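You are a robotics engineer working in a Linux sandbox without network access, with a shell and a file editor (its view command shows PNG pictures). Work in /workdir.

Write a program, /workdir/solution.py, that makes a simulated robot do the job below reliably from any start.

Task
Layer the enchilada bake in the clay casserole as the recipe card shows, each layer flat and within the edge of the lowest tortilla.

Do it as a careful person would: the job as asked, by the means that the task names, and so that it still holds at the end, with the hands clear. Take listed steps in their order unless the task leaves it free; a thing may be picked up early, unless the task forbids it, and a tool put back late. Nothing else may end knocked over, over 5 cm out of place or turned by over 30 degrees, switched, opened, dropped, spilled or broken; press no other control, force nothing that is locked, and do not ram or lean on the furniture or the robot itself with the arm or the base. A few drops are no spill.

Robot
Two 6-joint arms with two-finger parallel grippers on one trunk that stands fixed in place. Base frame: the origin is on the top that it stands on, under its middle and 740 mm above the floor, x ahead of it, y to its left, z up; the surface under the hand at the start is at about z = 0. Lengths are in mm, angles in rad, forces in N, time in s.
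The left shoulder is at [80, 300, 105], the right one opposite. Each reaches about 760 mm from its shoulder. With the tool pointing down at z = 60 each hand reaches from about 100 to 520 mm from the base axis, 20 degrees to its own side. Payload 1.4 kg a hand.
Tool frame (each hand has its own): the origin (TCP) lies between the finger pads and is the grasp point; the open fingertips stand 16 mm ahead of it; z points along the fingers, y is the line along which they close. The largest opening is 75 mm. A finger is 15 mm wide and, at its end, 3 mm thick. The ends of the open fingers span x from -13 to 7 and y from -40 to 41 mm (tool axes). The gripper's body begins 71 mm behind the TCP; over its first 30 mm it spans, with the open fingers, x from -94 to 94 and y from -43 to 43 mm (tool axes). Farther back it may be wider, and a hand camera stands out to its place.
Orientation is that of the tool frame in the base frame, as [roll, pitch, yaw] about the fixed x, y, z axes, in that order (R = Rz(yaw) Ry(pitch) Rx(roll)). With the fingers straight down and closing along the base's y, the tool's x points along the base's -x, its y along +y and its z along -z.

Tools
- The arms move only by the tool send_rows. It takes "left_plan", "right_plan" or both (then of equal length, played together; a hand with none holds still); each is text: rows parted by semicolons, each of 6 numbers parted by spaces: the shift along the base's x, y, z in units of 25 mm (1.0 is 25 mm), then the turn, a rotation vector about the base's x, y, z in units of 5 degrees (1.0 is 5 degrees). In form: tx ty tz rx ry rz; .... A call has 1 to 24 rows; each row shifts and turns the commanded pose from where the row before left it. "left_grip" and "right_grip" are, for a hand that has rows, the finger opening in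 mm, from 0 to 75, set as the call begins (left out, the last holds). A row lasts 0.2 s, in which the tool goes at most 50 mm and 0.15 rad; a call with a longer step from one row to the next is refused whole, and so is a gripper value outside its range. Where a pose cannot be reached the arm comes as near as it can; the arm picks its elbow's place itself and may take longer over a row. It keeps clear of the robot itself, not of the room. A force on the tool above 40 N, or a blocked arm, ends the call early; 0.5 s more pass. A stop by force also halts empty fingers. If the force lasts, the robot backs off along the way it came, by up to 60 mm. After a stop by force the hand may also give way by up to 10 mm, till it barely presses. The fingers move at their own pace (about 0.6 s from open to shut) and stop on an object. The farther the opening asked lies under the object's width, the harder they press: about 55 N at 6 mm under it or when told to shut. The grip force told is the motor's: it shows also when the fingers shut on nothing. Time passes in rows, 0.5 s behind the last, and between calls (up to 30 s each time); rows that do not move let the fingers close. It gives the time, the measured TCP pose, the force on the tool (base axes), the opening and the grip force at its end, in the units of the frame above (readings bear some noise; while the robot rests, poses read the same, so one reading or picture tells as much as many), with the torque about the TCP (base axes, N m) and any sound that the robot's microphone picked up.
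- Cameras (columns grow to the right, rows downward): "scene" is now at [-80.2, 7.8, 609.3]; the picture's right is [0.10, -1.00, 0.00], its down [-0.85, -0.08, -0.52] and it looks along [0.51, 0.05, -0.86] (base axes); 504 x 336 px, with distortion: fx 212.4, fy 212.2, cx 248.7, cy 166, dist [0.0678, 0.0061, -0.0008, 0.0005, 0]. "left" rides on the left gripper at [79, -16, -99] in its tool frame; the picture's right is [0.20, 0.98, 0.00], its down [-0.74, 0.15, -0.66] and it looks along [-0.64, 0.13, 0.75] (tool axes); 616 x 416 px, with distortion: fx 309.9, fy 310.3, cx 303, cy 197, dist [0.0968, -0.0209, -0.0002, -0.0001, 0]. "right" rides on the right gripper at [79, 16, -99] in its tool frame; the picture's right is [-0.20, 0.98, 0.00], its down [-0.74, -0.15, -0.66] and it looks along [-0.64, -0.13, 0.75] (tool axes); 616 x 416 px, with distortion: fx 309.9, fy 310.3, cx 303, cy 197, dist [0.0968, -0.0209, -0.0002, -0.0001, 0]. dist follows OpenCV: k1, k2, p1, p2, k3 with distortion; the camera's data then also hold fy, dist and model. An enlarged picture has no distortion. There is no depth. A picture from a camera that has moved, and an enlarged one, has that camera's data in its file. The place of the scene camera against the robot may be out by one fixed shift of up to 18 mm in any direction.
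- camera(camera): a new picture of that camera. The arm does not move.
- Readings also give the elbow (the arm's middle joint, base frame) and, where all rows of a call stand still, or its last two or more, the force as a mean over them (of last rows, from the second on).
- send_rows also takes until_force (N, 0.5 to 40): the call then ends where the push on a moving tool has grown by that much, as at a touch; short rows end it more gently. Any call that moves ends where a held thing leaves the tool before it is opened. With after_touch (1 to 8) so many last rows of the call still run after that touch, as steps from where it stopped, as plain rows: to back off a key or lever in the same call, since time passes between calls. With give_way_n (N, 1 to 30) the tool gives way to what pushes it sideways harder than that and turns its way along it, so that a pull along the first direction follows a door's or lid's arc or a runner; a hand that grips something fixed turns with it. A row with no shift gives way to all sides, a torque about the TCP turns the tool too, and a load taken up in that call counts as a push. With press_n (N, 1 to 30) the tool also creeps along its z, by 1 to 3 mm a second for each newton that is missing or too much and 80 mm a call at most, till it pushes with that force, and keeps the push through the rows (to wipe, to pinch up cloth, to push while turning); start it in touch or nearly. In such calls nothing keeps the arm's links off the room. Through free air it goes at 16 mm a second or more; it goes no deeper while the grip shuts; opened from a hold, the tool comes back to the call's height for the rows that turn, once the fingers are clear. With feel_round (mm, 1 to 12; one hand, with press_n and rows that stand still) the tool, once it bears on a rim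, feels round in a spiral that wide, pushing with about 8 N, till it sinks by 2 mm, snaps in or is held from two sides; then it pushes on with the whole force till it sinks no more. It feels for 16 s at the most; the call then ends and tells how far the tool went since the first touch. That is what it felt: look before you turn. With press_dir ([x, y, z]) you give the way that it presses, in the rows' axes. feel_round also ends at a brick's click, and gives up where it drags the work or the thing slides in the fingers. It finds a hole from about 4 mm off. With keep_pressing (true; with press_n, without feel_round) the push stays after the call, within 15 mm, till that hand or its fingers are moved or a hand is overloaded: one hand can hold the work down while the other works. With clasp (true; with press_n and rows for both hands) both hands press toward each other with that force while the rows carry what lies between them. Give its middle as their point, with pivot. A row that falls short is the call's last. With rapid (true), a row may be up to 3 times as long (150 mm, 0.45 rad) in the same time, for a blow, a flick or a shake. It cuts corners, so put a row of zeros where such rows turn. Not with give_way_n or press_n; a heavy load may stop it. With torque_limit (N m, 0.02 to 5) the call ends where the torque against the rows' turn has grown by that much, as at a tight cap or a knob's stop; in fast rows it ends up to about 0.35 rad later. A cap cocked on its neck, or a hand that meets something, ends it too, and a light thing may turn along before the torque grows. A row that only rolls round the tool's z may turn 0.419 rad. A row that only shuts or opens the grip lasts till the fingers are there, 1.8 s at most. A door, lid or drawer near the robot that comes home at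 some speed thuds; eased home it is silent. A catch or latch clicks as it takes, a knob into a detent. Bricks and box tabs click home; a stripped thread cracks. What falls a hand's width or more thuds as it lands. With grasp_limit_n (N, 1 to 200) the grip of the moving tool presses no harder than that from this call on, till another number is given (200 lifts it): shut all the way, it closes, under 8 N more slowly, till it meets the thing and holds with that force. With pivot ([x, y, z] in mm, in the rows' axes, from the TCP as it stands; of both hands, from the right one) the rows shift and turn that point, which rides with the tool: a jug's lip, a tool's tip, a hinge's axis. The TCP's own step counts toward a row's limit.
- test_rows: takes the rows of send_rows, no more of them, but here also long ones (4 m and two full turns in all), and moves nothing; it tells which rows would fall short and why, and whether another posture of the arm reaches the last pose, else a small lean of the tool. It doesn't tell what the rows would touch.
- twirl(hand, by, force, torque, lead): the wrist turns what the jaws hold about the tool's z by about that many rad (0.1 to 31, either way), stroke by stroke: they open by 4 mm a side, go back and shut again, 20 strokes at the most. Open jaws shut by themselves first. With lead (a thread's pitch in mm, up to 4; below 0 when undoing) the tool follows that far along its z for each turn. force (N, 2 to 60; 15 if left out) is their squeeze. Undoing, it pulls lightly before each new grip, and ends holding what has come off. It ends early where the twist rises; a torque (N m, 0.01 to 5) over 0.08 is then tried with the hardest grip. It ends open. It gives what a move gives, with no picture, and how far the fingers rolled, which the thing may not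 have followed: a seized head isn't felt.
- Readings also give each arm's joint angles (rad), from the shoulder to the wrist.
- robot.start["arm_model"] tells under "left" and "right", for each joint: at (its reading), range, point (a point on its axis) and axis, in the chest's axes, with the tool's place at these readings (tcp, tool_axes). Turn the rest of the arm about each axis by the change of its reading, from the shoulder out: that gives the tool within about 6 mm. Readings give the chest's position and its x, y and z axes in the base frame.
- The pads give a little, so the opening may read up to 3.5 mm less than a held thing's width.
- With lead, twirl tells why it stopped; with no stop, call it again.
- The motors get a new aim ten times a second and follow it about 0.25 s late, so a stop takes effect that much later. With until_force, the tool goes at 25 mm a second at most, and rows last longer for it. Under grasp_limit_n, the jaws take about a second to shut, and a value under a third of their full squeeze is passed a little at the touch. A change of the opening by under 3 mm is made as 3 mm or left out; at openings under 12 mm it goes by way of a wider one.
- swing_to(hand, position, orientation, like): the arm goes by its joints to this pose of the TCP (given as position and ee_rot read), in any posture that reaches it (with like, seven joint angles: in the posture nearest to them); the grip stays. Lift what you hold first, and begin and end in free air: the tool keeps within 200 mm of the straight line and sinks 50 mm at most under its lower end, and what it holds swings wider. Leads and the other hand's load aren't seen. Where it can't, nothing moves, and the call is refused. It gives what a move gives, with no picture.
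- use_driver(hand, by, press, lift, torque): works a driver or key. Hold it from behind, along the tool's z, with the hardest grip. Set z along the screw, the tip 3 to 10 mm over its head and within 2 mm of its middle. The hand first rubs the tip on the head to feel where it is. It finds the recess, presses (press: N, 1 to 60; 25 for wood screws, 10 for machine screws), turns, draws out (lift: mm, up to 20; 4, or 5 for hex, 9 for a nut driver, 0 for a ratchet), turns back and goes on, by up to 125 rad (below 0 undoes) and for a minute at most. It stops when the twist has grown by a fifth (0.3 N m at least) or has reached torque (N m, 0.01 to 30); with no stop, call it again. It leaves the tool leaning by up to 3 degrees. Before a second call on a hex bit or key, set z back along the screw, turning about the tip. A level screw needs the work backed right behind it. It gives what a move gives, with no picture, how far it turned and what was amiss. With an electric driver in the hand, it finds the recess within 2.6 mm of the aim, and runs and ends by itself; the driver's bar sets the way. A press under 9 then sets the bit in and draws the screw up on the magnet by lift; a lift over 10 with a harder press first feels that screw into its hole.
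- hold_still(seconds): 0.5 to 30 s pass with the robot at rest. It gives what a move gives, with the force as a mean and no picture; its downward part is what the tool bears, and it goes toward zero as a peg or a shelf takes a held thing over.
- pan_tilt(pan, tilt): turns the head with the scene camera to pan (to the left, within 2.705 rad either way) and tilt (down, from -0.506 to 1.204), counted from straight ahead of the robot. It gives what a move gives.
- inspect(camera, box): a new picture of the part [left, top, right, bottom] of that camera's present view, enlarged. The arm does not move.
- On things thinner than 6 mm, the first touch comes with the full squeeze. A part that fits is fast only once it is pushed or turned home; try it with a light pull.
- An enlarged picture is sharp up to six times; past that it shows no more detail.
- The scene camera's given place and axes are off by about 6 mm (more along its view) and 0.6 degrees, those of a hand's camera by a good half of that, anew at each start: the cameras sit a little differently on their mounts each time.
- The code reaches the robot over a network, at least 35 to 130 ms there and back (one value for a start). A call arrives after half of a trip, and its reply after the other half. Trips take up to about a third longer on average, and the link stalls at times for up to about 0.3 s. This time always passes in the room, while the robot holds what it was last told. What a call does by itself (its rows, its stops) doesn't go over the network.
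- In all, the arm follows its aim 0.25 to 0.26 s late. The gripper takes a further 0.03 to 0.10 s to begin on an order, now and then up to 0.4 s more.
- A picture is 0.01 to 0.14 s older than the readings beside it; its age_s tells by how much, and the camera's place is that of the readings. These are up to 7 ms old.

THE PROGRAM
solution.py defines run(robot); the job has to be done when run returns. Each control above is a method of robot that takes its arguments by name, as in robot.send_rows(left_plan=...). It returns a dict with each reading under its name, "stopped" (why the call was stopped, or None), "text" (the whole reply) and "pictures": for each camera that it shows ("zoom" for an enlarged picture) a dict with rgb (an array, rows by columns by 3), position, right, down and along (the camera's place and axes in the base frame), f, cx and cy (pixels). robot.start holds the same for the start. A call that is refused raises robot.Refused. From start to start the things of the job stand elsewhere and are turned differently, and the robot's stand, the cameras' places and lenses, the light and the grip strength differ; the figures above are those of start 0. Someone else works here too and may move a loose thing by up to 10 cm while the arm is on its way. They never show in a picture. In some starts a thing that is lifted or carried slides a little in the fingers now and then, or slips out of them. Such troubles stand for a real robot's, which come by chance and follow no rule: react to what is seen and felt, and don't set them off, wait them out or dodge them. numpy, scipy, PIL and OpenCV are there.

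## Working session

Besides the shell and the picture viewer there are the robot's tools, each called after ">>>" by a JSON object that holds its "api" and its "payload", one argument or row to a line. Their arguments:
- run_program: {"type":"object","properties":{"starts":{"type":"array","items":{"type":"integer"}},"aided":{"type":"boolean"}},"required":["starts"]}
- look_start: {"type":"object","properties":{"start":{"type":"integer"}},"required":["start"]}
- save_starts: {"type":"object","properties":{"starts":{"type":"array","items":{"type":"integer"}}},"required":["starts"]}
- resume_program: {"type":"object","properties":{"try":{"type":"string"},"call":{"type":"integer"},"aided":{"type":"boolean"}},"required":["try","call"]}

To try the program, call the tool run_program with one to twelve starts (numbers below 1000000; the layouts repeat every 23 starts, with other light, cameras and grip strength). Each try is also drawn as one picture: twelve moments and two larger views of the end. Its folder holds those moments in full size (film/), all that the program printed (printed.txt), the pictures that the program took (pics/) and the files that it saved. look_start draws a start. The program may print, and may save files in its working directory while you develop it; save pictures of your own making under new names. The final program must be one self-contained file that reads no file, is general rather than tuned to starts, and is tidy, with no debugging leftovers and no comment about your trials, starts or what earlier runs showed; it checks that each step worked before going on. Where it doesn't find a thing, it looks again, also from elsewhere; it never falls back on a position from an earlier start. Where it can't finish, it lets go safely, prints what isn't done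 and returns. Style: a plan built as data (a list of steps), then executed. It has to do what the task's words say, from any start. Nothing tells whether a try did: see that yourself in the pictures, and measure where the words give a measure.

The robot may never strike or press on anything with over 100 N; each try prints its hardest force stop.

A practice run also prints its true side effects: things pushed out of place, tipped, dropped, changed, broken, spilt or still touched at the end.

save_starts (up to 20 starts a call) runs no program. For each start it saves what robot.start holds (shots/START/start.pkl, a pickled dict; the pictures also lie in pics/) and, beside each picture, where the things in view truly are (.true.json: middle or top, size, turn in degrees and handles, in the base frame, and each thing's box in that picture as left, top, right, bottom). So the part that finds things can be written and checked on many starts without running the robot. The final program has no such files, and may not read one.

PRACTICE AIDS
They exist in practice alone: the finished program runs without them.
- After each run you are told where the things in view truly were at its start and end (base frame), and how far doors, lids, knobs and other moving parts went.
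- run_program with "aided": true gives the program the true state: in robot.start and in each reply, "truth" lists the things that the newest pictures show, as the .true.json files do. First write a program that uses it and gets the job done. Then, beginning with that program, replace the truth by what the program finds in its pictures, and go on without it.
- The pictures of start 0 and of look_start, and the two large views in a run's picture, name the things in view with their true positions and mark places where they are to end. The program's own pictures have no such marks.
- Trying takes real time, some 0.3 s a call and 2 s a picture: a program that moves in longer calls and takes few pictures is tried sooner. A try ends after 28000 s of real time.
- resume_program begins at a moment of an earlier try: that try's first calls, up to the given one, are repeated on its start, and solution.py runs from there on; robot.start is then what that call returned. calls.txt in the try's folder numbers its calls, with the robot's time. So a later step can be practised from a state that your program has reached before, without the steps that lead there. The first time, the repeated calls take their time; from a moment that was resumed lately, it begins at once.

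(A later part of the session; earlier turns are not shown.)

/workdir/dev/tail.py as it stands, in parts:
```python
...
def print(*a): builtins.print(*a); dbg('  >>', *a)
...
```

View /workdir/tmp/z1.png

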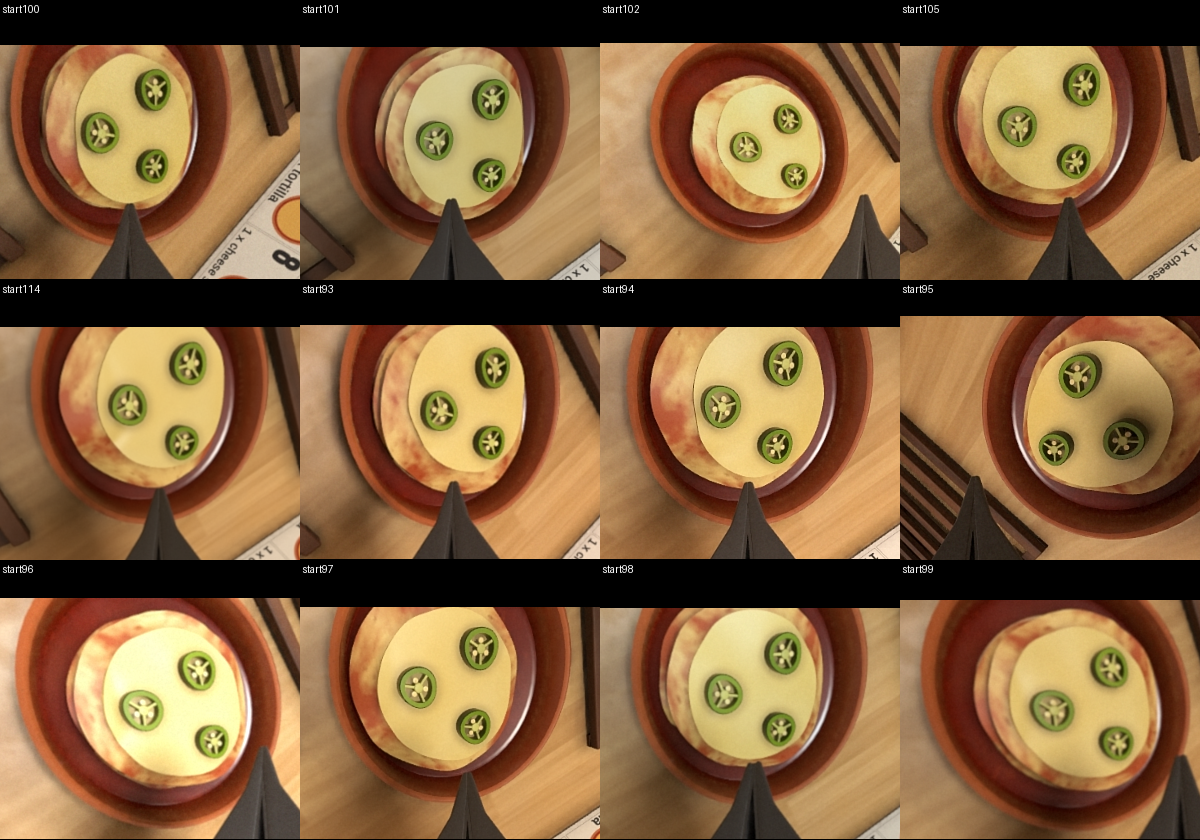

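View /workdir/runs/035_start98/film.png

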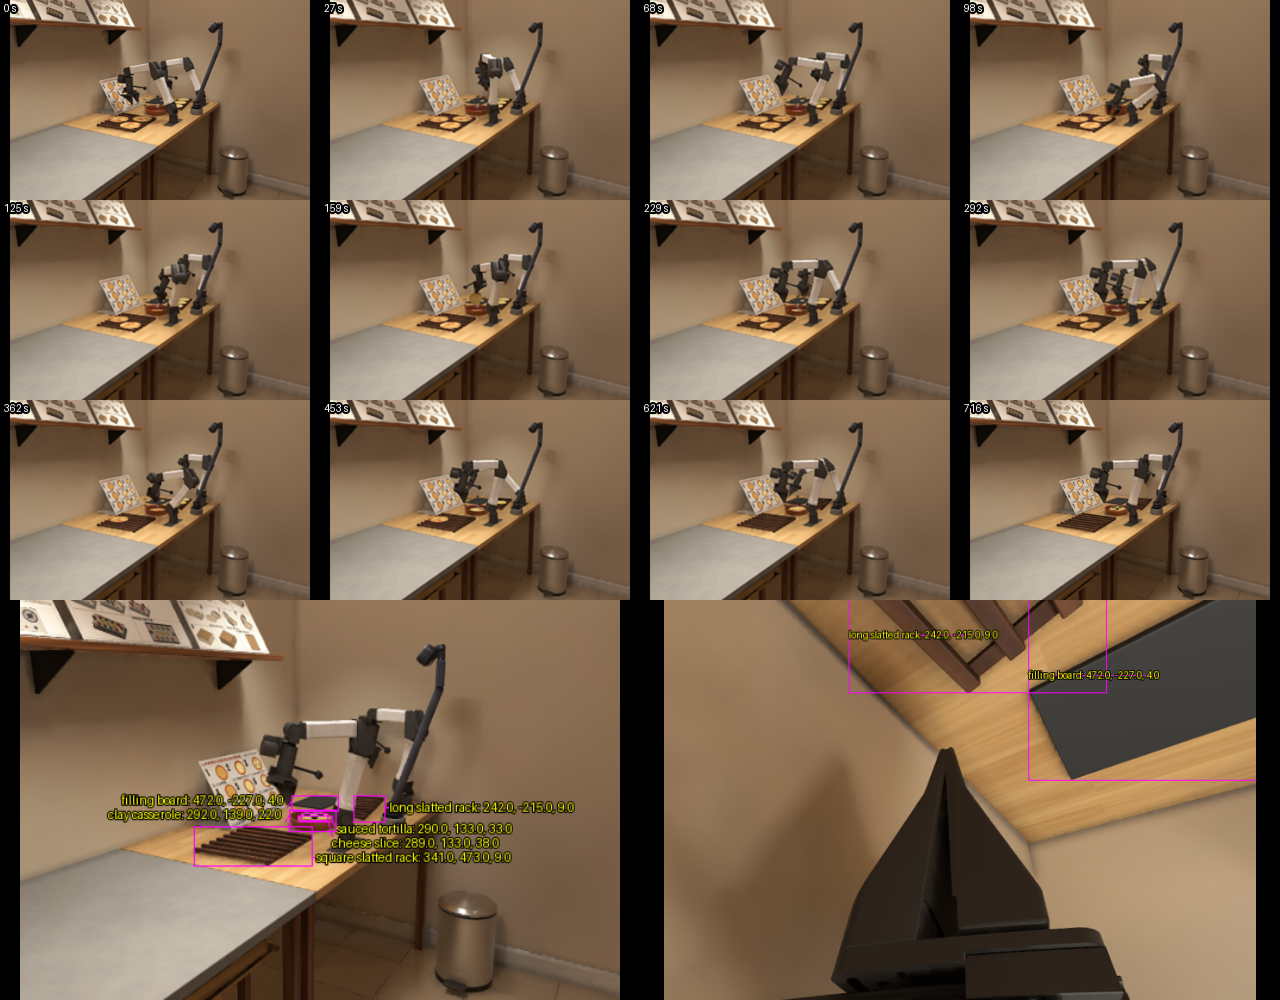

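```bash
cd /workdir && head -c 1200 runs/035_start95/calls.txt; echo; grep -n "grasp_limit\|left the tool" runs/035_start95/calls.txt | cut -c1-220 | head -30; echo; grep -n "grasp_limit" runs/033_start82/calls.txt | cut -c1-220 | head; cat runs/033_start82/printed.txt; cat dev/pinchlog.py; cat mk.sh; ls dev
```

```text
1 1.8 s send_rows
2 2.5 s send_rows
3 2.6 s camera
4 5.6 s send_rows
5 6.3 s send_rows
6 6.4 s camera
7 9.4 s send_rows
8 10.1 s send_rows
9 10.2 s camera
10 15.6 s send_rows
11 17.7 s send_rows
12 18.5 s send_rows
13 18.5 s camera
14 21.5 s send_rows
15 22.2 s send_rows
16 22.3 s camera
17 25.9 s send_rows
18 26.7 s send_rows
19 26.7 s camera
20 28.5 s send_rows
21 29.3 s send_rows
22 29.3 s camera
23 31.1 s send_rows
24 31.9 s send_rows
25 31.9 s camera
26 34.1 s send_rows
27 34.9 s send_rows
28 34.9 s camera
29 42.3 s send_rows
30 43.1 s send_rows
31 43.1 s camera
32 46.1 s send_rows
33 46.9 s send_rows
34 46.9 s camera
35 49.9 s send_rows
36 50.7 s send_rows
37 50.7 s camera
38 56.1 s send_rows
39 58.2 s send_rows
40 59.0 s send_rows
41 59.1 s camera
42 62.2 s send_rows
43 62.9 s send_rows
44 63.0 s camera
45 66.6 s send_rows
46 67.3 s send_rows
47 67.4 s camera
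48 69.2 s send_rows
49 69.9 s send_rows
50 70.0 s camera
51 71.8 s send_rows
52 72.5 s send_rows
53 72.6 s camera
54 74.8 s send_rows
55 75.6 s send_rows
56 75.6 s camera
57 85.3 s send_rows
58 88.7 s send_rows
59 89.4 s send_rows
60 89.5 s camera
61 91.7 s send_rows
62 92.4 s send_rows
63 92.5 s camera
64 94.7 s send_r

The bake is layered.
import pickle,glob,sys,numpy as np
rows=[]
for d in sorted(glob.glob('/workdir/runs/02*_start*')):
    try: st,C=pickle.load(open(d+'/log.pkl','rb'))
    except Exception: continue
    for i,(name,kw,tag,r) in enumerate(C):
        if kw.get('grasp_limit_n',99)<50:
            h='left' if 'left_plan' in kw else 'right'
            if r[h+'_gripper_width']<14: continue
            seq=[(r[h+'_gripper_width'],r[h+'_gripper_force'])]; slip=None; lim=kw['grasp_limit_n']; cmd=C[i+1][1].get(h+'_grip')
            for j in range(i+1,min(i+12,len(C))):
                n2,k2,t2,r2=C[j]
                if n2!='send_rows': continue
                if j>i+1 and h+'_grip' in k2: break
                seq.append((r2[h+'_gripper_width'],r2[h+'_gripper_force']))
                if r2['stopped']: slip=(j-i,r2['stopped'][:18],k2[h+'_plan'].count(';')+1); break
            rows.append(dict(run=d.split('/')[-1],kind='mush' if 'mush' in tag else 'onio' if 'onion' in tag else 'jala',seq=seq,slip=slip,lim=lim,cmd=cmd,dt=r['time']-C[i-1][3].get('time',0)))
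pickle.dump(rows,open('/workdir/tmp/pinch.pkl','wb'))
for k in ('mush','onio','jala'):
    R=[x for x in rows if x['kind']==k and len(x['seq'])>1]
    f0=np.array([x['seq'][0][1] for x in R]); f1=np.array([x['seq'][1][1] for x in R]); dw=np.array([x['seq'][0][0]-x['seq'][1][0] for x in R])
    print(k,len(R),'f0',np.percentile(f0,[0,10,50,90,99,100]).round(1),'f1',np.percentile(f1,[0,10,50,90,99,100]).round(1),'dw',np.percentile(dw,[0,10,50,90,99,100]).round(1))
for x in rows:
    if x['slip'] or max(f for w,f in x['seq'])>9.5: print(x['run'],x['kind'],x['lim'],round(x['dt'],1),x['slip'],x['seq'][:5])
#!/bin/bash
cat src/p*.py dev/log.py $1 dev/tail.py > solution.py
again.py
aid.py
aims.py
bite.py
cal_all.py
calls.py
cam0.py
cams.py
checks.py
drift.py
drops.py
dry.py
ds.py
errs.py
exp_ab.py
exp_c.py
exp_d.py
exp_e.py
exp_f.py
exp_g.py
exp_h.py
exp_settle.py
fake.py
hang.py
indish.py
lastpics.py
lay1.py
layouts.py
lean.py
lg.py
lib0.py
log.py
lumps.py
mid.py
mont2.py
pin.py
pinchlog.py
repinch.py
rot.py
rp.py
sheets.py
snaps.py
squeeze.py
stages.py
sub.py
tail.py
tds.py
weak.py
zooms.py
```

```bash
cd /workdir && cat > dev/dur.py <<'E'
import sys,re
L=[l.split() for l in open(sys.argv[1]+'/calls.txt')]
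a,b=int(sys.argv[2]),int(sys.argv[3]); prev=0; out=[]
for l in L:
    n,t=int(l[0]),float(l[1])
    if a<=n<=b: out.append(f"[{n} cam]\n" if l[3]=='camera' else f"{n}:{t-prev:.1f}")
    prev=t
print(' '.join(out))
E
python dev/dur.py runs/035_start95 100 330; ls runs/035_start95/pics | head -5; echo ------; python dev/dur.py runs/033_start82 100 260; cat dev/exp_h.py; cat dev/log.py dev/tail.py
```

```text
100:5.5 101:0.8 [102 cam]
 103:2.5 104:0.7 [105 cam]
 106:6.2 107:1.1 108:0.8 [109 cam]
 110:1.4 111:1.3 112:1.6 113:1.3 114:1.3 115:0.8 [116 cam]
 117:2.8 118:6.2 119:1.7 120:0.8 [121 cam]
 122:4.0 123:0.7 [124 cam]
 125:1.4 126:1.3 127:1.0 128:2.4 129:2.2 130:0.8 [131 cam]
 132:3.6 133:0.7 [134 cam]
 135:4.4 136:0.7 [137 cam]
 138:2.8 139:0.8 [140 cam]
 141:4.8 142:0.7 [143 cam]
 144:1.6 145:1.5 146:2.2 147:1.5 148:2.1 149:1.8 150:2.6 151:3.8 152:0.8 [153 cam]
 154:2.8 155:0.8 [156 cam]
 157:2.8 158:0.7 [159 cam]
 160:1.8 161:0.7 [162 cam]
 163:2.5 164:0.7 [165 cam]
 166:1.9 167:0.8 [168 cam]
 169:4.3 170:0.8 [171 cam]
 172:7.0 173:0.8 [174 cam]
 175:1.8 176:1.3 177:1.4 178:1.6 179:1.3 180:1.4 181:1.3 182:1.4 183:2.3 184:1.7 185:6.3 186:0.8 187:0.7 [188 cam]
 189:1.8 190:1.2 191:1.5 192:5.7 193:0.9 194:0.8 [195 cam]
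 196:7.6 197:0.9 198:0.8 [199 cam]
 200:1.7 201:1.8 202:2.3 203:1.6 204:4.0 205:0.8 [206 cam]
 207:2.2 208:1.1 209:1.6 210:4.4 211:0.7 [212 cam]
 213:3.1 214:0.7 [215 cam]
 216:3.4 217:0.8 [218 cam]
 219:3.6 220:0.8 [221 cam]
 222:7.0 223:3.3 224:0.8 [225 cam]
 226:3.8 227:0.7 [228 cam]
 229:3.8 230:0.8 [231 cam]
 232:4.1 233:0.8 [234 cam]
 235:2.9 236:0.8 [237 cam]
 238:7.2 239:1.4 240:0.8 [241 cam]
 242:1.6 243:1.8 244:1.4 245:2.1 246:1.6 247:5.5 248:2.2 249:0.7 [250 cam]
 251:2.1 252:1.1 253:1.7 254:3.8 255:0.8 [256 cam]
 257:4.1 258:0.8 [259 cam]
 260:2.5 261:0.7 [262 cam]
 263:3.1 264:1.2 265:0.7 [266 cam]
 267:1.2 268:1.4 269:1.4 270:1.5 271:1.4 272:1.2 273:0.7 [274 cam]
 275:3.1 276:5.9 277:1.2 278:0.7 [279 cam]
 280:5.0 281:0.7 [282 cam]
 283:1.3 284:1.4 285:1.4 286:1.1 287:2.4 288:3.4 289:0.8 [290 cam]
 291:5.7 292:0.8 [293 cam]
 294:2.3 295:0.8 [296 cam]
 297:6.5 298:1.5 299:1.2 300:0.8 [301 cam]
 302:1.3 303:1.3 304:1.4 305:1.6 306:1.4 307:1.1 308:0.8 [309 cam]
 310:2.8 311:6.0 312:2.8 313:0.8 [314 cam]
 315:4.2 316:0.8 [317 cam]
 318:1.4 319:1.4 320:1.3 321:1.0 322:2.4 323:3.4 324:0.8 [325 cam]
 326:4.0 327:0.8 [328 cam]
 329:4.8 330:0.7
000_left.json
000_left.png
000_right.json
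000_right.png
000_scene.json
------
100:6.3 101:1.0 102:1.2 103:0.8 [104 cam]
 105:1.3 106:1.4 107:1.4 108:1.6 109:1.2 110:0.7 [111 cam]
 112:2.8 113:4.2 114:0.8 [115 cam]
 116:4.5 117:0.8 [118 cam]
 119:1.2 120:1.4 121:1.3 122:1.0 123:2.4 124:1.9 125:0.8 [126 cam]
 127:4.7 128:0.8 [129 cam]
 130:4.7 131:0.8 [132 cam]
 133:6.4 134:1.8 135:0.8 [136 cam]
 137:1.4 138:1.8 139:2.2 140:1.9 141:3.1 142:0.8 [143 cam]
 144:2.2 145:1.4 146:1.2 147:1.6 148:5.9 149:1.6 150:0.7 [151 cam]
 152:5.9 153:0.8 [154 cam]
 155:1.4 156:1.8 157:1.4 158:1.4 159:2.2 160:1.4 161:6.0 162:0.8 [163 cam]
 164:2.1 165:1.2 166:1.6 167:5.5 168:0.8 [169 cam]
 170:4.1 171:0.8 [172 cam]
 173:4.6 174:0.8 [175 cam]
 176:4.3 177:0.8 [178 cam]
 179:1.5 180:1.6 181:2.1 182:1.6 183:5.3 184:0.8 [185 cam]
 186:2.0 187:1.1 188:1.6 189:3.9 190:0.8 [191 cam]
 192:4.9 193:2.9 194:0.8 [195 cam]
 196:2.5 197:0.8 [198 cam]
 199:3.2 200:1.2 201:0.9 [202 cam]
 203:1.3 204:1.6 205:1.3 206:0.8 [207 cam]
 208:3.0 209:5.8 210:1.4 211:0.8 [212 cam]
 213:5.0 214:0.8 [215 cam]
 216:1.4 217:1.3 218:1.2 219:2.4 220:2.7 221:0.8 [222 cam]
 223:2.9 224:3.8 225:0.8 [226 cam]
 227:3.9 228:0.8 [229 cam]
 230:5.2 231:1.0 232:0.8 [233 cam]
 234:1.2 235:1.5 236:1.3 237:1.7 238:1.3 239:1.4 240:0.8 [241 cam]
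 242:2.7 243:6.0 244:3.4 245:0.8 [246 cam]
 247:4.1 248:0.8 [249 cam]
 250:1.2 251:1.4 252:1.2 253:2.4 254:1.9 255:0.8 [256 cam]
 257:4.8 258:0.8 [259 cam]
 260:4.7
# squeeze toppings again and again, asking for a bounded opening
LIMIT = 900
def make_plan():
    return [Step("look over the table", Cook.survey), ] + [Step(f"mushroom {i}", Cook.add_piece, (MUSHROOM, i)) for i in (1, 2, 3)]
TRIES = 3
_grip = Arm.grip
def _grip2(arm, opening, **o):
    if o.get('grasp_limit_n') != PINCH_FORCE: return _grip(arm, opening, **o)
    k = int(arm.robot.start['pictures']['left']['f'] * 1000)
    lim, under = [(4.5, 6), (4.5, 4.5), (1.5, 6)][(int(arm.robot.tag[-1]) + k) % 3]
    w0 = arm.opening; ask = w0 - 2 * PINCH_MARGIN - under
    def send(n, **kw):
        try: arm.send([arm.aim] * n, **kw)
        except Slipped: return '!'
        return ''
    L = []
    for i in range(12):
        t = arm.robot.time
        s = send(2, grip=ask, grasp_limit_n=lim); a = '%.1fs %.1f/%.1f%s' % (arm.robot.time - t, arm.opening, arm.squeeze, s)
        s = send(2); L.append(a + ' %.1f/%.1f%s' % (arm.opening, arm.squeeze, s))
        if arm.opening < 24: break
        send(2, grip=w0 - (i % 4))
    dbg('   LIM', lim, 'ask', round(ask, 1), ' | '.join(L))
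    _grip(arm, ask, grasp_limit_n=4.5)
Arm.grip = _grip2
_check = Cook.check_hold
def _check2(c): dbg('   hold', c.held.arm.opening, c.held.arm.squeeze); _check(c)
Cook.check_hold = _check2


import pickle, builtins, time
np.set_printoptions(precision=1, suppress=True, linewidth=170)
_dbg = open('dbg.txt', 'w')
def dbg(*a): builtins.print(*a, file=_dbg, flush=True)
LIMIT = 1700
class Spy:
    def __init__(s, robot):
        s.robot, s.start, s.Refused, s.calls, s.time = robot, robot.start, robot.Refused, [], 0
        s.truth = robot.start.get('truth'); s.tag = ''
    def __getattr__(s, name):
        def call(**kw):
            if s.time > LIMIT: raise KeyboardInterrupt
            r = getattr(s.robot, name)(**kw)
            s.calls.append((name, kw, s.tag, {k: ({c: {a: b for a, b in p.items() if a != 'rgb'} for c, p in v.items()} if k == 'pictures' else v) for k, v in r.items()}))
            s.time = r.get('time', s.time)
            if r.get('pictures') and r.get('truth'): s.truth = r['truth']
            w = [l for l in r['text'].split('\n') if 'short' in l or 'reach' in l or 'leant' in l or 'sound' in l or 'heard' in l]
            if r['stopped'] or w: dbg('   !!', len(s.calls), r['stopped'], w)
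            return r
        return call
    def zoom(s, p, size=260):
        c = s.start['pictures']['scene']; v = np.array(p) - c['position']; d = v @ c['along']
        x, y = v @ c['right'] / d, v @ c['down'] / d; k = 1 + c['dist'][0] * (x * x + y * y)
        u, w = c['cx'] + c['f'] * x * k, c['cy'] + c['f'] * y * k; hw = c['f'] * size / d / 2
        H, W = c['rgb'].shape[:2]
        b = [int(max(0, u - hw)), int(max(0, w - hw * 2 / 3)), int(min(W - 1, u + hw)), int(min(H - 1, w + hw * 2 / 3))]
        if b[2] > b[0] + 10 and b[3] > b[1] + 10: s.inspect(camera='scene', box=b)
    def true(s, name, near):
        L = [t for t in s.truth or [] if name in t['name']]
        return min(L, key=lambda t: norm(np.array(t['centre']) - near)) if L else None
    def save(s):
        st = {k: ({c: {a: b for a, b in p.items() if a != 'rgb'} for c, p in v.items()} if k == 'pictures' else v) for k, v in s.start.items()}
        pickle.dump((st, s.calls), open('log.pkl', 'wb'))
import inspect as _inspect, traceback
_run = run
def print(*a): builtins.print(*a); dbg('  >>', *a)
def _r(v, n=0): return str(np.round(np.asarray(v, float), n).astype(int if n == 0 else float).tolist()).replace(' ', '')
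def _truth(robot, kind, near):
    L = [t for t in robot.truth or [] if kind.name[:4] in t['name'] or (kind is DISH and 'cass' in t['name'])]
    return min(L, key=lambda t: norm((np.array(t['centre']) - near) * [1, 1, 3]), default=None)
def _err(robot, m, l):
    t = _truth(robot, l.kind, m.centre(l))
    return l.kind.name[:2] + (_r((m.centre(l) - t['centre'] - 5 * UP)[:3 if l.kind in TOPPINGS else 2]) if t else '?')
def _hook(owner, name, after):
    old = getattr(owner, name) if owner else globals()[name]
    def new(*a, **k):
        r = old(*a, **k); after(r, *a, **k); return r
    setattr(owner, name, new) if owner else globals().__setitem__(name, new)
def _hooks(robot):
    S = robot.S = dict(cook=None, all=list(robot.truth or []))
    _hook(Cook, '__init__', lambda r, c, rb: S.update(cook=c))
    def looked(shot, arm, *a, **k):
        c, m = S['cook'], arm.model
        fn = [f.function for f in _inspect.stack(0) if hasattr(Cook, f.function)]
        S['all'] += [t for t in robot.truth or [] if not any(o['name'] == t['name'] and norm(np.array(o['centre']) - t['centre']) < 8 for o in S['all'])]
        robot.snaps.append(dict(i=len(robot.calls) - 1, fn=fn, h=arm.name, q=shot.joints, w=arm.opening, state=m.state.copy(), cov=m.covariance.astype(np.float32),
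                                marks=[(l.kind.name, l.index, l.yaw, l.support, l.lie and vars(l.lie)) for l in m.landmarks], height=c.height, off=c.off_centre, step=robot.tag,
                                held=c.held and c.held.kind.name, room=(c.room.dish, c.room.card, c.room.back_wall, c.room.right_wall, list(c.room.racks))))
    _hook(Arm, 'look', looked)
    old = Cook.attempt
    def attempt(c, step):
        robot.tag = step.words; dbg('==', step.words, 't', round(robot.time), 'cpu', round(time.process_time())); return old(c, step)
    Cook.attempt = attempt
    def surveyed(r, c):
        keep, robot.truth = robot.truth, S['all']
        dbg('  ', *[a.name[0] + ': ' + ' '.join(_err(robot, a.model, l) for l in a.model.landmarks) for a in c.arms], 'card', _r(place_of(c.room.card)[:2]), 'walls', c.room.right_wall, c.room.back_wall)
        robot.truth = keep
    _hook(Cook, 'survey', surveyed)
    _hook(None, 'find_card', lambda r, *a: dbg('   card', round(r[1], 2)))
    _hook(None, 'find_wall', lambda r, *a: dbg('   wall', round(r[1], 2)))
    _hook(None, 'find_slats', lambda r, m, sh, l, ab: dbg('   slats', _r(np.degrees(r[0])), 'gap', r[1], 'racks', [t['yaw'] for t in S['all'] if 'rack' in t['name']][:2], _err(robot, m, l)))
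    def hold(h): return 'hd %s p %s r %s off %s w %s' % (*(_r(np.degrees(v)) for v in (h.heading, h.pitch, h.roll)), _r(h.offset, 1), _r(h.opening))
    _hook(None, 'choose_edge', lambda h, arm, room, l, sl, st, *a: dbg('   edge', arm.name, _r(arm.model.centre(l)), hold(h), 'spare', _r(room_in_rack(arm.model, l, sl, h), 1)))
    _hook(None, 'choose_pinch', lambda h, arm, room, l, *_: dbg('   pinch', arm.name, _r(arm.model.centre(l)), _err(robot, arm.model, l), 'tilt', _r(np.degrees(leans(l.lie, h.heading))), 'turn', _r(np.degrees(h.heading - l.yaw) % 180), hold(h),
          'clear', _r(room.pose_clearance(arm, h.pose(arm.model.centre(l))[None], 60, True))))
    def gripped(r, arm, w, **k):
        dbg('   grip', _r(w), '->', arm.opening, 'tip', _r(arm.tip, 1), 'hd', _r(np.degrees(bearing(arm.pose[:3, 2]))), 'p', _r(np.degrees(np.arcsin(-arm.pose[2, 2]))), robot.calls[-1][3].get(arm.name + '_gripper_force'))
    _hook(Arm, 'grip', gripped)
    def note(what):
        def after(r, *a, **k):
            h = r[0] if isinstance(r, tuple) else r
            robot.notes.append((what, len(robot.calls), robot.tag, a[0].name, dict(vars(h)), [x for x in a if isinstance(x, np.ndarray)], len(a)))
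        return after
    for name in ('choose_trailing', 'choose_setting', 'choose_edge', 'choose_pinch'): _hook(None, name, note(name))
    _hook(Cook, 'take_sheet', lambda r, c, k: dbg('   held', _r(c.held.hold.offset, 1), 'tip', _r(c.held.arm.tip), c.held.arm.opening))
    _hook(Cook, 'take_topping', lambda r, c, k: dbg('   held', _r(c.held.hold.offset, 1), c.held.arm.opening))
    def result(r, c, kind, n):
        d = _truth(robot, DISH, c.room.dish)
        if not d: return
        d = np.array(d['centre'], float)
        L = [t for t in robot.truth if kind.name[:4] in t['name'] and norm((t['centre'] - d)[:2]) < 110]
        dbg('   RESULT', 'dish', _r((c.busy.model.centre(c.busy.model.known(DISH)[0]) - d)[:2]), 'off', _r(c.off_centre[:2], 1), 'h', c.height,
            *[_r(t['centre'] - at_height(d, 0)) + (' top %s open %s' % (t.get('top_z'), t.get('lies_open')) if kind in SHEETS else ' tilt %s' % t.get('tilt')) for t in L])
    _hook(Cook, 'check_layer', result)
    _hook(Cook, 'sight_layer', lambda r, c, *a: dbg('   laid', *[_r(p[:2]) for p in c.laid], 'views', len(c.views), 'strays', len(c.places(*TOPPINGS)) and sum(norm((p - c.room.dish)[:2]) < 100 for p in c.places(*TOPPINGS))))
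def run(robot):
    robot = Spy(robot); robot.snaps = []; robot.notes = []; _hooks(robot)
    try: _run(robot)
    except BaseException: dbg(traceback.format_exc())
    dbg('end', robot.time, 'calls', len(robot.calls), 'pics', len(robot.snaps), 'cpu', round(time.process_time())); robot.save(); pickle.dump(robot.snaps, open('snaps.pkl', 'wb')); pickle.dump(robot.notes, open('notes.pkl', 'wb'))
```

```bash
cd /workdir && cat > solution.py <<'E'
def run(robot):
    s = robot.start
    print({k: s[k] for k in ("time", "stopped", "right_position", "right_wrist_force", "right_gripper_width", "right_gripper_force")})
E
```

```text
(no output)
```

>>> {"api": "resume_program", "payload": {
  "try": "035_start95",
  "call": 150
}}

```text
start 95: the program ran to its end; ended at 234 s after 0 calls; force stops 0; side effects: bake mushroom broken; picture: runs/036_start95/film.png
truly, at the start (base frame, mm): sauced tortilla middle [245.0, 19.0, 19.0], its own corners [[301.0, -21.0, 18.0], [284.0, 75.0, 19.0], [188.0, 59.0, 19.0], [205.0, -38.0, 19.0]], 100% lying open; sauced tortilla middle [217.0, 182.0, 19.0], its own corners [[285.0, 177.0, 19.0], [222.0, 250.0, 19.0], [148.0, 187.0, 19.0], [212.0, 113.0, 19.0]], 100% lying open; sauced tortilla middle [377.0, 125.0, 19.0], its own corners [[439.0, 157.0, 19.0], [346.0, 186.0, 19.0], [316.0, 95.0, 19.0], [408.0, 63.0, 19.0]], 100% lying open; cheese slice middle [155.0, -436.0, 19.0], its own corners [[185.0, -483.0, 19.0], [202.0, -406.0, 19.0], [125.0, -389.0, 19.0], [108.0, -467.0, 19.0]], 100% lying open; cheese slice middle [127.0, -565.0, 19.0], its own corners [[174.0, -596.0, 19.0], [157.0, -519.0, 19.0], [80.0, -534.0, 19.0], [96.0, -613.0, 19.0]], 100% lying open; cheese slice middle [99.0, -694.0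, 19.0], its own corners [[155.0, -703.0, 19.0], [108.0, -640.0, 19.0], [45.0, -685.0, 19.0], [90.0, -750.0, 19.0]], 100% lying open; mushroom slice middle [422.0, -748.0, 5.0], turned -170.0 degrees; mushroom slice middle [611.0, -557.0, 5.0], turned -108.0 degrees; mushroom slice middle [487.0, -560.0, 13.0], turned -158.0 degrees; onion slice middle [467.0, -618.0, 13.0], turned -9.0 degrees; onion slice middle [304.0, -752.0, 5.0], turned -101.0 degrees; onion slice middle [362.0, -583.0, 13.0], turned -33.0 degrees; jalapeno ring middle [423.0, -372.0, 5.0], turned 113.0 degrees; jalapeno ring middle [609.0, -460.0, 5.0], turned -85.0 degrees; jalapeno ring middle [496.0, -675.0, 13.0], turned -140.0 degrees; clay casserole middle [252.0, -216.0, 22.0], turned -92.0 degrees
truly, at the end (base frame, mm): sauced tortilla middle [250.0, -225.0, 8.0], its own corners [[312.0, -255.0, 8.0], [280.0, -163.0, 8.0], [187.0, -195.0, 8.0], [220.0, -287.0, 8.0]], 100% lying open; sauced tortilla middle [217.0, 183.0, 19.0], its own corners [[286.0, 178.0, 19.0], [222.0, 251.0, 19.0], [148.0, 188.0, 19.0], [212.0, 113.0, 19.0]], 100% lying open; sauced tortilla middle [377.0, 126.0, 19.0], its own corners [[440.0, 158.0, 19.0], [347.0, 187.0, 19.0], [316.0, 95.0, 19.0], [409.0, 64.0, 19.0]], 100% lying open; cheese slice middle [156.0, -437.0, 19.0], its own corners [[186.0, -483.0, 19.0], [203.0, -406.0, 19.0], [125.0, -389.0, 19.0], [109.0, -467.0, 19.0]], 100% lying open; cheese slice middle [250.0, -220.0, 10.0], its own corners [[303.0, -201.0, 10.0], [232.0, -168.0, 10.0], [197.0, -239.0, 13.0], [269.0, -273.0, 10.0]], 100% lying open; cheese slice middle [101.0, -695.0, 19.0], its own corners [[157.0, -704.0, 19.0], [110.0, -640.0, 19.0], [47.0, -686.0, 19.0], [92.0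, -751.0, 19.0]], 100% lying open; mushroom slice middle [422.0, -748.0, 5.0], turned -170.0 degrees; mushroom slice middle [611.0, -557.0, 5.0], turned -108.0 degrees; mushroom slice middle [491.0, -554.0, 13.0], turned -161.0 degrees; onion slice middle [467.0, -618.0, 13.0], turned -9.0 degrees; onion slice middle [304.0, -752.0, 5.0], turned -101.0 degrees; onion slice middle [362.0, -583.0, 13.0], turned -33.0 degrees; jalapeno ring middle [423.0, -372.0, 5.0], turned 113.0 degrees; jalapeno ring middle [609.0, -460.0, 5.0], turned -85.0 degrees; jalapeno ring middle [496.0, -675.0, 13.0], turned -140.0 degrees; clay casserole middle [252.0, -216.0, 22.0], turned -92.0 degrees
{'time': 234.4, 'stopped': None, 'right_position': [478.6, -511.2, 119.2], 'right_wrist_force': [-4.2, 1.2, -1.6], 'right_gripper_width': 0.0, 'right_gripper_force': 18.7}
```

>>> {"api": "resume_program", "payload": {
  "try": "035_start95",
  "call": 184
}}

```text
start 95: the program ran to its end; ended at 283 s after 0 calls; force stops 0; side effects: bake mushroom broken; bake mushroom is still touched; picture: runs/037_start95/film.png
truly, at the start (base frame, mm): sauced tortilla middle [245.0, 19.0, 19.0], its own corners [[301.0, -21.0, 18.0], [284.0, 75.0, 19.0], [188.0, 59.0, 19.0], [205.0, -38.0, 19.0]], 100% lying open; sauced tortilla middle [217.0, 182.0, 19.0], its own corners [[285.0, 177.0, 19.0], [222.0, 250.0, 19.0], [148.0, 187.0, 19.0], [212.0, 113.0, 19.0]], 100% lying open; sauced tortilla middle [377.0, 125.0, 19.0], its own corners [[439.0, 157.0, 19.0], [346.0, 186.0, 19.0], [316.0, 95.0, 19.0], [408.0, 63.0, 19.0]], 100% lying open; cheese slice middle [155.0, -436.0, 19.0], its own corners [[185.0, -483.0, 19.0], [202.0, -406.0, 19.0], [125.0, -389.0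, 19.0], [108.0, -467.0, 19.0]], 100% lying open; cheese slice middle [127.0, -565.0, 19.0], its own corners [[174.0, -596.0, 19.0], [157.0, -519.0, 19.0], [80.0, -534.0, 19.0], [96.0, -613.0, 19.0]], 100% lying open; cheese slice middle [99.0, -694.0, 19.0], its own corners [[155.0, -703.0, 19.0], [108.0, -640.0, 19.0], [45.0, -685.0, 19.0], [90.0, -750.0, 19.0]], 100% lying open; mushroom slice middle [422.0, -748.0, 5.0], turned -170.0 degrees; mushroom slice middle [611.0, -557.0, 5.0], turned -108.0 degrees; mushroom slice middle [487.0, -560.0, 13.0], turned -158.0 degrees; onion slice middle [467.0, -618.0, 13.0], turned -9.0 degrees; onion slice middle [304.0, -752.0, 5.0], turned -101.0 degrees; onion slice middle [362.0, -583.0, 13.0], turned -33.0 degrees; jalapeno ring middle [423.0, -372.0, 5.0], turned 113.0 degrees; jalapeno ring middle [609.0, -460.0, 5.0], turned -85.0 degrees; jalapeno ring middle [496.0, -675.0, 13.0], turned -140.0 degrees; clay casserole middle [252.0, -216.0, 22.0], turned -92.0 degrees
truly, at the end (base frame, mm): sauced tortilla middle [250.0, -225.0, 8.0], its own corners [[312.0, -255.0, 8.0], [280.0, -163.0, 8.0], [187.0, -195.0, 8.0], [220.0, -287.0, 8.0]], 100% lying open; sauced tortilla middle [217.0, 183.0, 19.0], its own corners [[286.0, 178.0, 19.0], [222.0, 251.0, 19.0], [148.0, 188.0, 19.0], [212.0, 113.0, 19.0]], 100% lying open; sauced tortilla middle [377.0, 126.0, 19.0], its own corners [[440.0, 158.0, 19.0], [347.0, 187.0, 19.0], [316.0, 95.0, 19.0], [409.0, 64.0, 19.0]], 100% lying open; cheese slice middle [156.0, -437.0, 19.0], its own corners [[186.0, -483.0, 19.0], [203.0, -406.0, 19.0], [125.0, -389.0, 19.0], [109.0, -467.0, 19.0]], 100% lying open; cheese slice middle [250.0, -220.0, 10.0], its own corners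 [[303.0, -201.0, 10.0], [232.0, -168.0, 10.0], [197.0, -239.0, 13.0], [269.0, -273.0, 10.0]], 100% lying open; cheese slice middle [101.0, -695.0, 19.0], its own corners [[157.0, -704.0, 19.0], [110.0, -640.0, 19.0], [47.0, -686.0, 19.0], [92.0, -751.0, 19.0]], 100% lying open; mushroom slice middle [422.0, -748.0, 5.0], turned -170.0 degrees; mushroom slice middle [592.0, -549.0, 43.0], turned -108.0 degrees; mushroom slice middle [491.0, -554.0, 13.0], turned -161.0 degrees; onion slice middle [467.0, -618.0, 13.0], turned -9.0 degrees; onion slice middle [304.0, -752.0, 5.0], turned -101.0 degrees; onion slice middle [362.0, -583.0, 13.0], turned -33.0 degrees; jalapeno ring middle [423.0, -372.0, 5.0], turned 113.0 degrees; jalapeno ring middle [609.0, -460.0, 5.0], turned -85.0 degrees; jalapeno ring middle [496.0, -675.0, 13.0], turned -140.0 degrees; clay casserole middle [252.0, -216.0, 22.0], turned -92.0 degrees
{'time': 283.3, 'stopped': None, 'right_position': [589.0, -547.0, 54.4], 'right_wrist_force': [6.4, -3.8, 0.3], 'right_gripper_width': 31.8, 'right_gripper_force': 5.5}
```

>>> {"api": "resume_program", "payload": {
  "try": "035_start95",
  "call": 146
}}

```text
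start 95: the program ran to its end; ended at 226 s after 0 calls; force stops 0; side effects: bake mushroom is still touched; picture: runs/038_start95/film.png
truly, at the start (base frame, mm): sauced tortilla middle [245.0, 19.0, 19.0], its own corners [[301.0, -21.0, 18.0], [284.0, 75.0, 19.0], [188.0, 59.0, 19.0], [205.0, -38.0, 19.0]], 100% lying open; sauced tortilla middle [217.0, 182.0, 19.0], its own corners [[285.0, 177.0, 19.0], [222.0, 250.0, 19.0], [148.0, 187.0, 19.0], [212.0, 113.0, 19.0]], 100% lying open; sauced tortilla middle [377.0, 125.0, 19.0], its own corners [[439.0, 157.0, 19.0], [346.0, 186.0, 19.0], [316.0, 95.0, 19.0], [408.0, 63.0, 19.0]], 100% lying open; cheese slice middle [155.0, -436.0, 19.0], its own corners [[185.0, -483.0, 19.0], [202.0, -406.0, 19.0], [125.0, -389.0, 19.0], [108.0, -467.0, 19.0]], 100% lying open; cheese slice middle [127.0, -565.0, 19.0], its own corners [[174.0, -596.0, 19.0], [157.0, -519.0, 19.0], [80.0, -534.0, 19.0], [96.0, -613.0, 19.0]], 100% lying open; cheese slice middle [99.0, -694.0, 19.0], its own corners [[155.0, -703.0, 19.0], [108.0, -640.0, 19.0], [45.0, -685.0, 19.0], [90.0, -750.0, 19.0]], 100% lying open; mushroom slice middle [422.0, -748.0, 5.0], turned -170.0 degrees; mushroom slice middle [611.0, -557.0, 5.0], turned -108.0 degrees; mushroom slice middle [487.0, -560.0, 13.0], turned -158.0 degrees; onion slice middle [467.0, -618.0, 13.0], turned -9.0 degrees; onion slice middle [304.0, -752.0, 5.0], turned -101.0 degrees; onion slice middle [362.0, -583.0, 13.0], turned -33.0 degrees; jalapeno ring middle [423.0, -372.0, 5.0], turned 113.0 degrees; jalapeno ring middle [609.0, -460.0, 5.0], turned -85.0 degrees; jalapeno ring middle [496.0, -675.0, 13.0], turned -140.0 degrees; clay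 casserole middle [252.0, -216.0, 22.0], turned -92.0 degrees
truly, at the end (base frame, mm): sauced tortilla middle [250.0, -225.0, 8.0], its own corners [[312.0, -255.0, 8.0], [280.0, -163.0, 8.0], [187.0, -195.0, 8.0], [220.0, -287.0, 8.0]], 100% lying open; sauced tortilla middle [217.0, 183.0, 19.0], its own corners [[286.0, 178.0, 19.0], [222.0, 251.0, 19.0], [148.0, 188.0, 19.0], [212.0, 113.0, 19.0]], 100% lying open; sauced tortilla middle [377.0, 126.0, 19.0], its own corners [[440.0, 158.0, 19.0], [347.0, 187.0, 19.0], [316.0, 95.0, 19.0], [409.0, 64.0, 19.0]], 100% lying open; cheese slice middle [156.0, -437.0, 19.0], its own corners [[186.0, -483.0, 19.0], [203.0, -406.0, 19.0], [125.0, -389.0, 19.0], [109.0, -467.0, 19.0]], 100% lying open; cheese slice middle [250.0, -220.0, 10.0], its own corners [[303.0, -201.0, 10.0], [232.0, -168.0, 10.0], [197.0, -239.0, 13.0], [269.0, -273.0, 10.0]], 100% lying open; cheese slice middle [101.0, -695.0, 19.0], its own corners [[157.0, -704.0, 19.0], [110.0, -640.0, 19.0], [47.0, -686.0, 19.0], [92.0, -751.0, 19.0]], 100% lying open; mushroom slice middle [422.0, -748.0, 5.0], turned -170.0 degrees; mushroom slice middle [611.0, -557.0, 5.0], turned -108.0 degrees; mushroom slice middle [488.0, -560.0, 13.0], turned -156.0 degrees; onion slice middle [467.0, -618.0, 13.0], turned -9.0 degrees; onion slice middle [304.0, -752.0, 5.0], turned -101.0 degrees; onion slice middle [362.0, -583.0, 13.0], turned -33.0 degrees; jalapeno ring middle [423.0, -372.0, 5.0], turned 113.0 degrees; jalapeno ring middle [609.0, -460.0, 5.0], turned -85.0 degrees; jalapeno ring middle [496.0, -675.0, 13.0], turned -140.0 degrees; clay casserole middle [252.0, -216.0, 22.0], turned -92.0 degrees
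{'time': 226.4, 'stopped': None, 'right_position': [482.5, -550.1, 28.2], 'right_wrist_force': [0.3, -0.3, 1.1], 'right_gripper_width': 33.2, 'right_gripper_force': 11.2}
```

>>> {"api": "resume_program", "payload": {
  "try": "035_start95",
  "call": 147
}}

```text
start 95: the program ran to its end; ended at 228 s after 0 calls; force stops 0; side effects: bake mushroom is still touched; picture: runs/039_start95/film.png
truly, at the start (base frame, mm): sauced tortilla middle [245.0, 19.0, 19.0], its own corners [[301.0, -21.0, 18.0], [284.0, 75.0, 19.0], [188.0, 59.0, 19.0], [205.0, -38.0, 19.0]], 100% lying open; sauced tortilla middle [217.0, 182.0, 19.0], its own corners [[285.0, 177.0, 19.0], [222.0, 250.0, 19.0], [148.0, 187.0, 19.0], [212.0, 113.0, 19.0]], 100% lying open; sauced tortilla middle [377.0, 125.0, 19.0], its own corners [[439.0, 157.0, 19.0], [346.0, 186.0, 19.0], [316.0, 95.0, 19.0], [408.0, 63.0, 19.0]], 100% lying open; cheese slice middle [155.0, -436.0, 19.0], its own corners [[185.0, -483.0, 19.0], [202.0, -406.0, 19.0], [125.0, -389.0, 19.0], [108.0, -467.0, 19.0]], 100% lying open; cheese slice middle [127.0, -565.0, 19.0], its own corners [[174.0, -596.0, 19.0], [157.0, -519.0, 19.0], [80.0, -534.0, 19.0], [96.0, -613.0, 19.0]], 100% lying open; cheese slice middle [99.0, -694.0, 19.0], its own corners [[155.0, -703.0, 19.0], [108.0, -640.0, 19.0], [45.0, -685.0, 19.0], [90.0, -750.0, 19.0]], 100% lying open; mushroom slice middle [422.0, -748.0, 5.0], turned -170.0 degrees; mushroom slice middle [611.0, -557.0, 5.0], turned -108.0 degrees; mushroom slice middle [487.0, -560.0, 13.0], turned -158.0 degrees; onion slice middle [467.0, -618.0, 13.0], turned -9.0 degrees; onion slice middle [304.0, -752.0, 5.0], turned -101.0 degrees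; onion slice middle [362.0, -583.0, 13.0], turned -33.0 degrees; jalapeno ring middle [423.0, -372.0, 5.0], turned 113.0 degrees; jalapeno ring middle [609.0, -460.0, 5.0], turned -85.0 degrees; jalapeno ring middle [496.0, -675.0, 13.0], turned -140.0 degrees; clay casserole middle [252.0, -216.0, 22.0], turned -92.0 degrees
truly, at the end (base frame, mm): sauced tortilla middle [250.0, -225.0, 8.0], its own corners [[312.0, -255.0, 8.0], [280.0, -163.0, 8.0], [187.0, -195.0, 8.0], [220.0, -287.0, 8.0]], 100% lying open; sauced tortilla middle [217.0, 183.0, 19.0], its own corners [[286.0, 178.0, 19.0], [222.0, 251.0, 19.0], [148.0, 188.0, 19.0], [212.0, 113.0, 19.0]], 100% lying open; sauced tortilla middle [377.0, 126.0, 19.0], its own corners [[440.0, 158.0, 19.0], [347.0, 187.0, 19.0], [316.0, 95.0, 19.0], [409.0, 64.0, 19.0]], 100% lying open; cheese slice middle [156.0, -437.0, 19.0], its own corners [[186.0, -483.0, 19.0], [203.0, -406.0, 19.0], [125.0, -389.0, 19.0], [109.0, -467.0, 19.0]], 100% lying open; cheese slice middle [250.0, -220.0, 10.0], its own corners [[303.0, -201.0, 10.0], [232.0, -168.0, 10.0], [197.0, -239.0, 13.0], [269.0, -273.0, 10.0]], 100% lying open; cheese slice middle [101.0, -695.0, 19.0], its own corners [[157.0, -704.0, 19.0], [110.0, -640.0, 19.0], [47.0, -686.0, 19.0], [92.0, -751.0, 19.0]], 100% lying open; mushroom slice middle [422.0, -748.0, 5.0], turned -170.0 degrees; mushroom slice middle [611.0, -557.0, 5.0], turned -108.0 degrees; mushroom slice middle [482.0, -553.0, 52.0], turned -156.0 degrees; onion slice middle [467.0, -618.0, 13.0], turned -9.0 degrees; onion slice middle [304.0, -752.0, 5.0], turned -101.0 degrees; onion slice middle [362.0, -583.0, 13.0], turned -33.0 degrees; jalapeno ring middle [423.0, -372.0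, 5.0], turned 113.0 degrees; jalapeno ring middle [609.0, -460.0, 5.0], turned -85.0 degrees; jalapeno ring middle [496.0, -675.0, 13.0], turned -140.0 degrees; clay casserole middle [252.0, -216.0, 22.0], turned -92.0 degrees
{'time': 227.8, 'stopped': None, 'right_position': [478.1, -539.5, 67.9], 'right_wrist_force': [-2.2, -0.2, -2.6], 'right_gripper_width': 32.2, 'right_gripper_force': 5.0}
```

```bash
cd /workdir; ls runs/035_start95/pics | sed -n 85,110p
```

```text
184_right.json
184_right.png
187_right.json
187_right.png
191_right.json
191_right.png
194_right.json
194_right.png
197_right.json
197_right.png
200_right.json
200_right.png
204_right.json
204_right.png
219_right.json
219_right.png
227_right.json
227_right.png
231_right.json
231_right.png
239_right.json
239_right.png
245_right.json
245_right.png
249_right.json
249_right.png
```

>>> {"api": "resume_program", "payload": {
  "try": "035_start95",
  "call": 148
}}

```text
start 95: the program ran to its end; ended at 234 s after 0 calls; force stops 0; side effects: bake mushroom is still touched; picture: runs/040_start95/film.png
truly, at the start (base frame, mm): sauced tortilla middle [245.0, 19.0, 19.0], its own corners [[301.0, -21.0, 18.0], [284.0, 75.0, 19.0], [188.0, 59.0, 19.0], [205.0, -38.0, 19.0]], 100% lying open; sauced tortilla middle [217.0, 182.0, 19.0], its own corners [[285.0, 177.0, 19.0], [222.0, 250.0, 19.0], [148.0, 187.0, 19.0], [212.0, 113.0, 19.0]], 100% lying open; sauced tortilla middle [377.0, 125.0, 19.0], its own corners [[439.0, 157.0, 19.0], [346.0, 186.0, 19.0], [316.0, 95.0, 19.0], [408.0, 63.0, 19.0]], 100% lying open; cheese slice middle [155.0, -436.0, 19.0], its own corners [[185.0, -483.0, 19.0], [202.0, -406.0, 19.0], [125.0, -389.0, 19.0], [108.0, -467.0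, 19.0]], 100% lying open; cheese slice middle [127.0, -565.0, 19.0], its own corners [[174.0, -596.0, 19.0], [157.0, -519.0, 19.0], [80.0, -534.0, 19.0], [96.0, -613.0, 19.0]], 100% lying open; cheese slice middle [99.0, -694.0, 19.0], its own corners [[155.0, -703.0, 19.0], [108.0, -640.0, 19.0], [45.0, -685.0, 19.0], [90.0, -750.0, 19.0]], 100% lying open; mushroom slice middle [422.0, -748.0, 5.0], turned -170.0 degrees; mushroom slice middle [611.0, -557.0, 5.0], turned -108.0 degrees; mushroom slice middle [487.0, -560.0, 13.0], turned -158.0 degrees; onion slice middle [467.0, -618.0, 13.0], turned -9.0 degrees; onion slice middle [304.0, -752.0, 5.0], turned -101.0 degrees; onion slice middle [362.0, -583.0, 13.0], turned -33.0 degrees; jalapeno ring middle [423.0, -372.0, 5.0], turned 113.0 degrees; jalapeno ring middle [609.0, -460.0, 5.0], turned -85.0 degrees; jalapeno ring middle [496.0, -675.0, 13.0], turned -140.0 degrees; clay casserole middle [252.0, -216.0, 22.0], turned -92.0 degrees
truly, at the end (base frame, mm): sauced tortilla middle [250.0, -225.0, 8.0], its own corners [[312.0, -255.0, 8.0], [280.0, -163.0, 8.0], [187.0, -195.0, 8.0], [220.0, -287.0, 8.0]], 100% lying open; sauced tortilla middle [217.0, 183.0, 19.0], its own corners [[286.0, 178.0, 19.0], [222.0, 251.0, 19.0], [148.0, 188.0, 19.0], [212.0, 113.0, 19.0]], 100% lying open; sauced tortilla middle [377.0, 126.0, 19.0], its own corners [[440.0, 158.0, 19.0], [347.0, 187.0, 19.0], [316.0, 95.0, 19.0], [409.0, 64.0, 19.0]], 100% lying open; cheese slice middle [156.0, -437.0, 19.0], its own corners [[186.0, -483.0, 19.0], [203.0, -406.0, 19.0], [125.0, -389.0, 19.0], [109.0, -467.0, 19.0]], 100% lying open; cheese slice middle [250.0, -220.0, 10.0], its own corners [[303.0, -201.0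, 10.0], [232.0, -168.0, 10.0], [197.0, -239.0, 13.0], [269.0, -273.0, 10.0]], 100% lying open; cheese slice middle [101.0, -695.0, 19.0], its own corners [[157.0, -704.0, 19.0], [110.0, -640.0, 19.0], [47.0, -686.0, 19.0], [92.0, -751.0, 19.0]], 100% lying open; mushroom slice middle [422.0, -748.0, 5.0], turned -170.0 degrees; mushroom slice middle [611.0, -557.0, 5.0], turned -108.0 degrees; mushroom slice middle [284.0, -195.0, 82.0], turned -35.0 degrees; onion slice middle [467.0, -618.0, 13.0], turned -9.0 degrees; onion slice middle [304.0, -752.0, 5.0], turned -101.0 degrees; onion slice middle [362.0, -583.0, 13.0], turned -33.0 degrees; jalapeno ring middle [423.0, -372.0, 5.0], turned 113.0 degrees; jalapeno ring middle [609.0, -460.0, 5.0], turned -85.0 degrees; jalapeno ring middle [496.0, -675.0, 13.0], turned -140.0 degrees; clay casserole middle [252.0, -216.0, 22.0], turned -92.0 degrees
{'time': 233.6, 'stopped': None, 'right_position': [283.2, -203.1, 97.2], 'right_wrist_force': [4.3, -0.7, 1.9], 'right_gripper_width': 32.2, 'right_gripper_force': 5.0}
```

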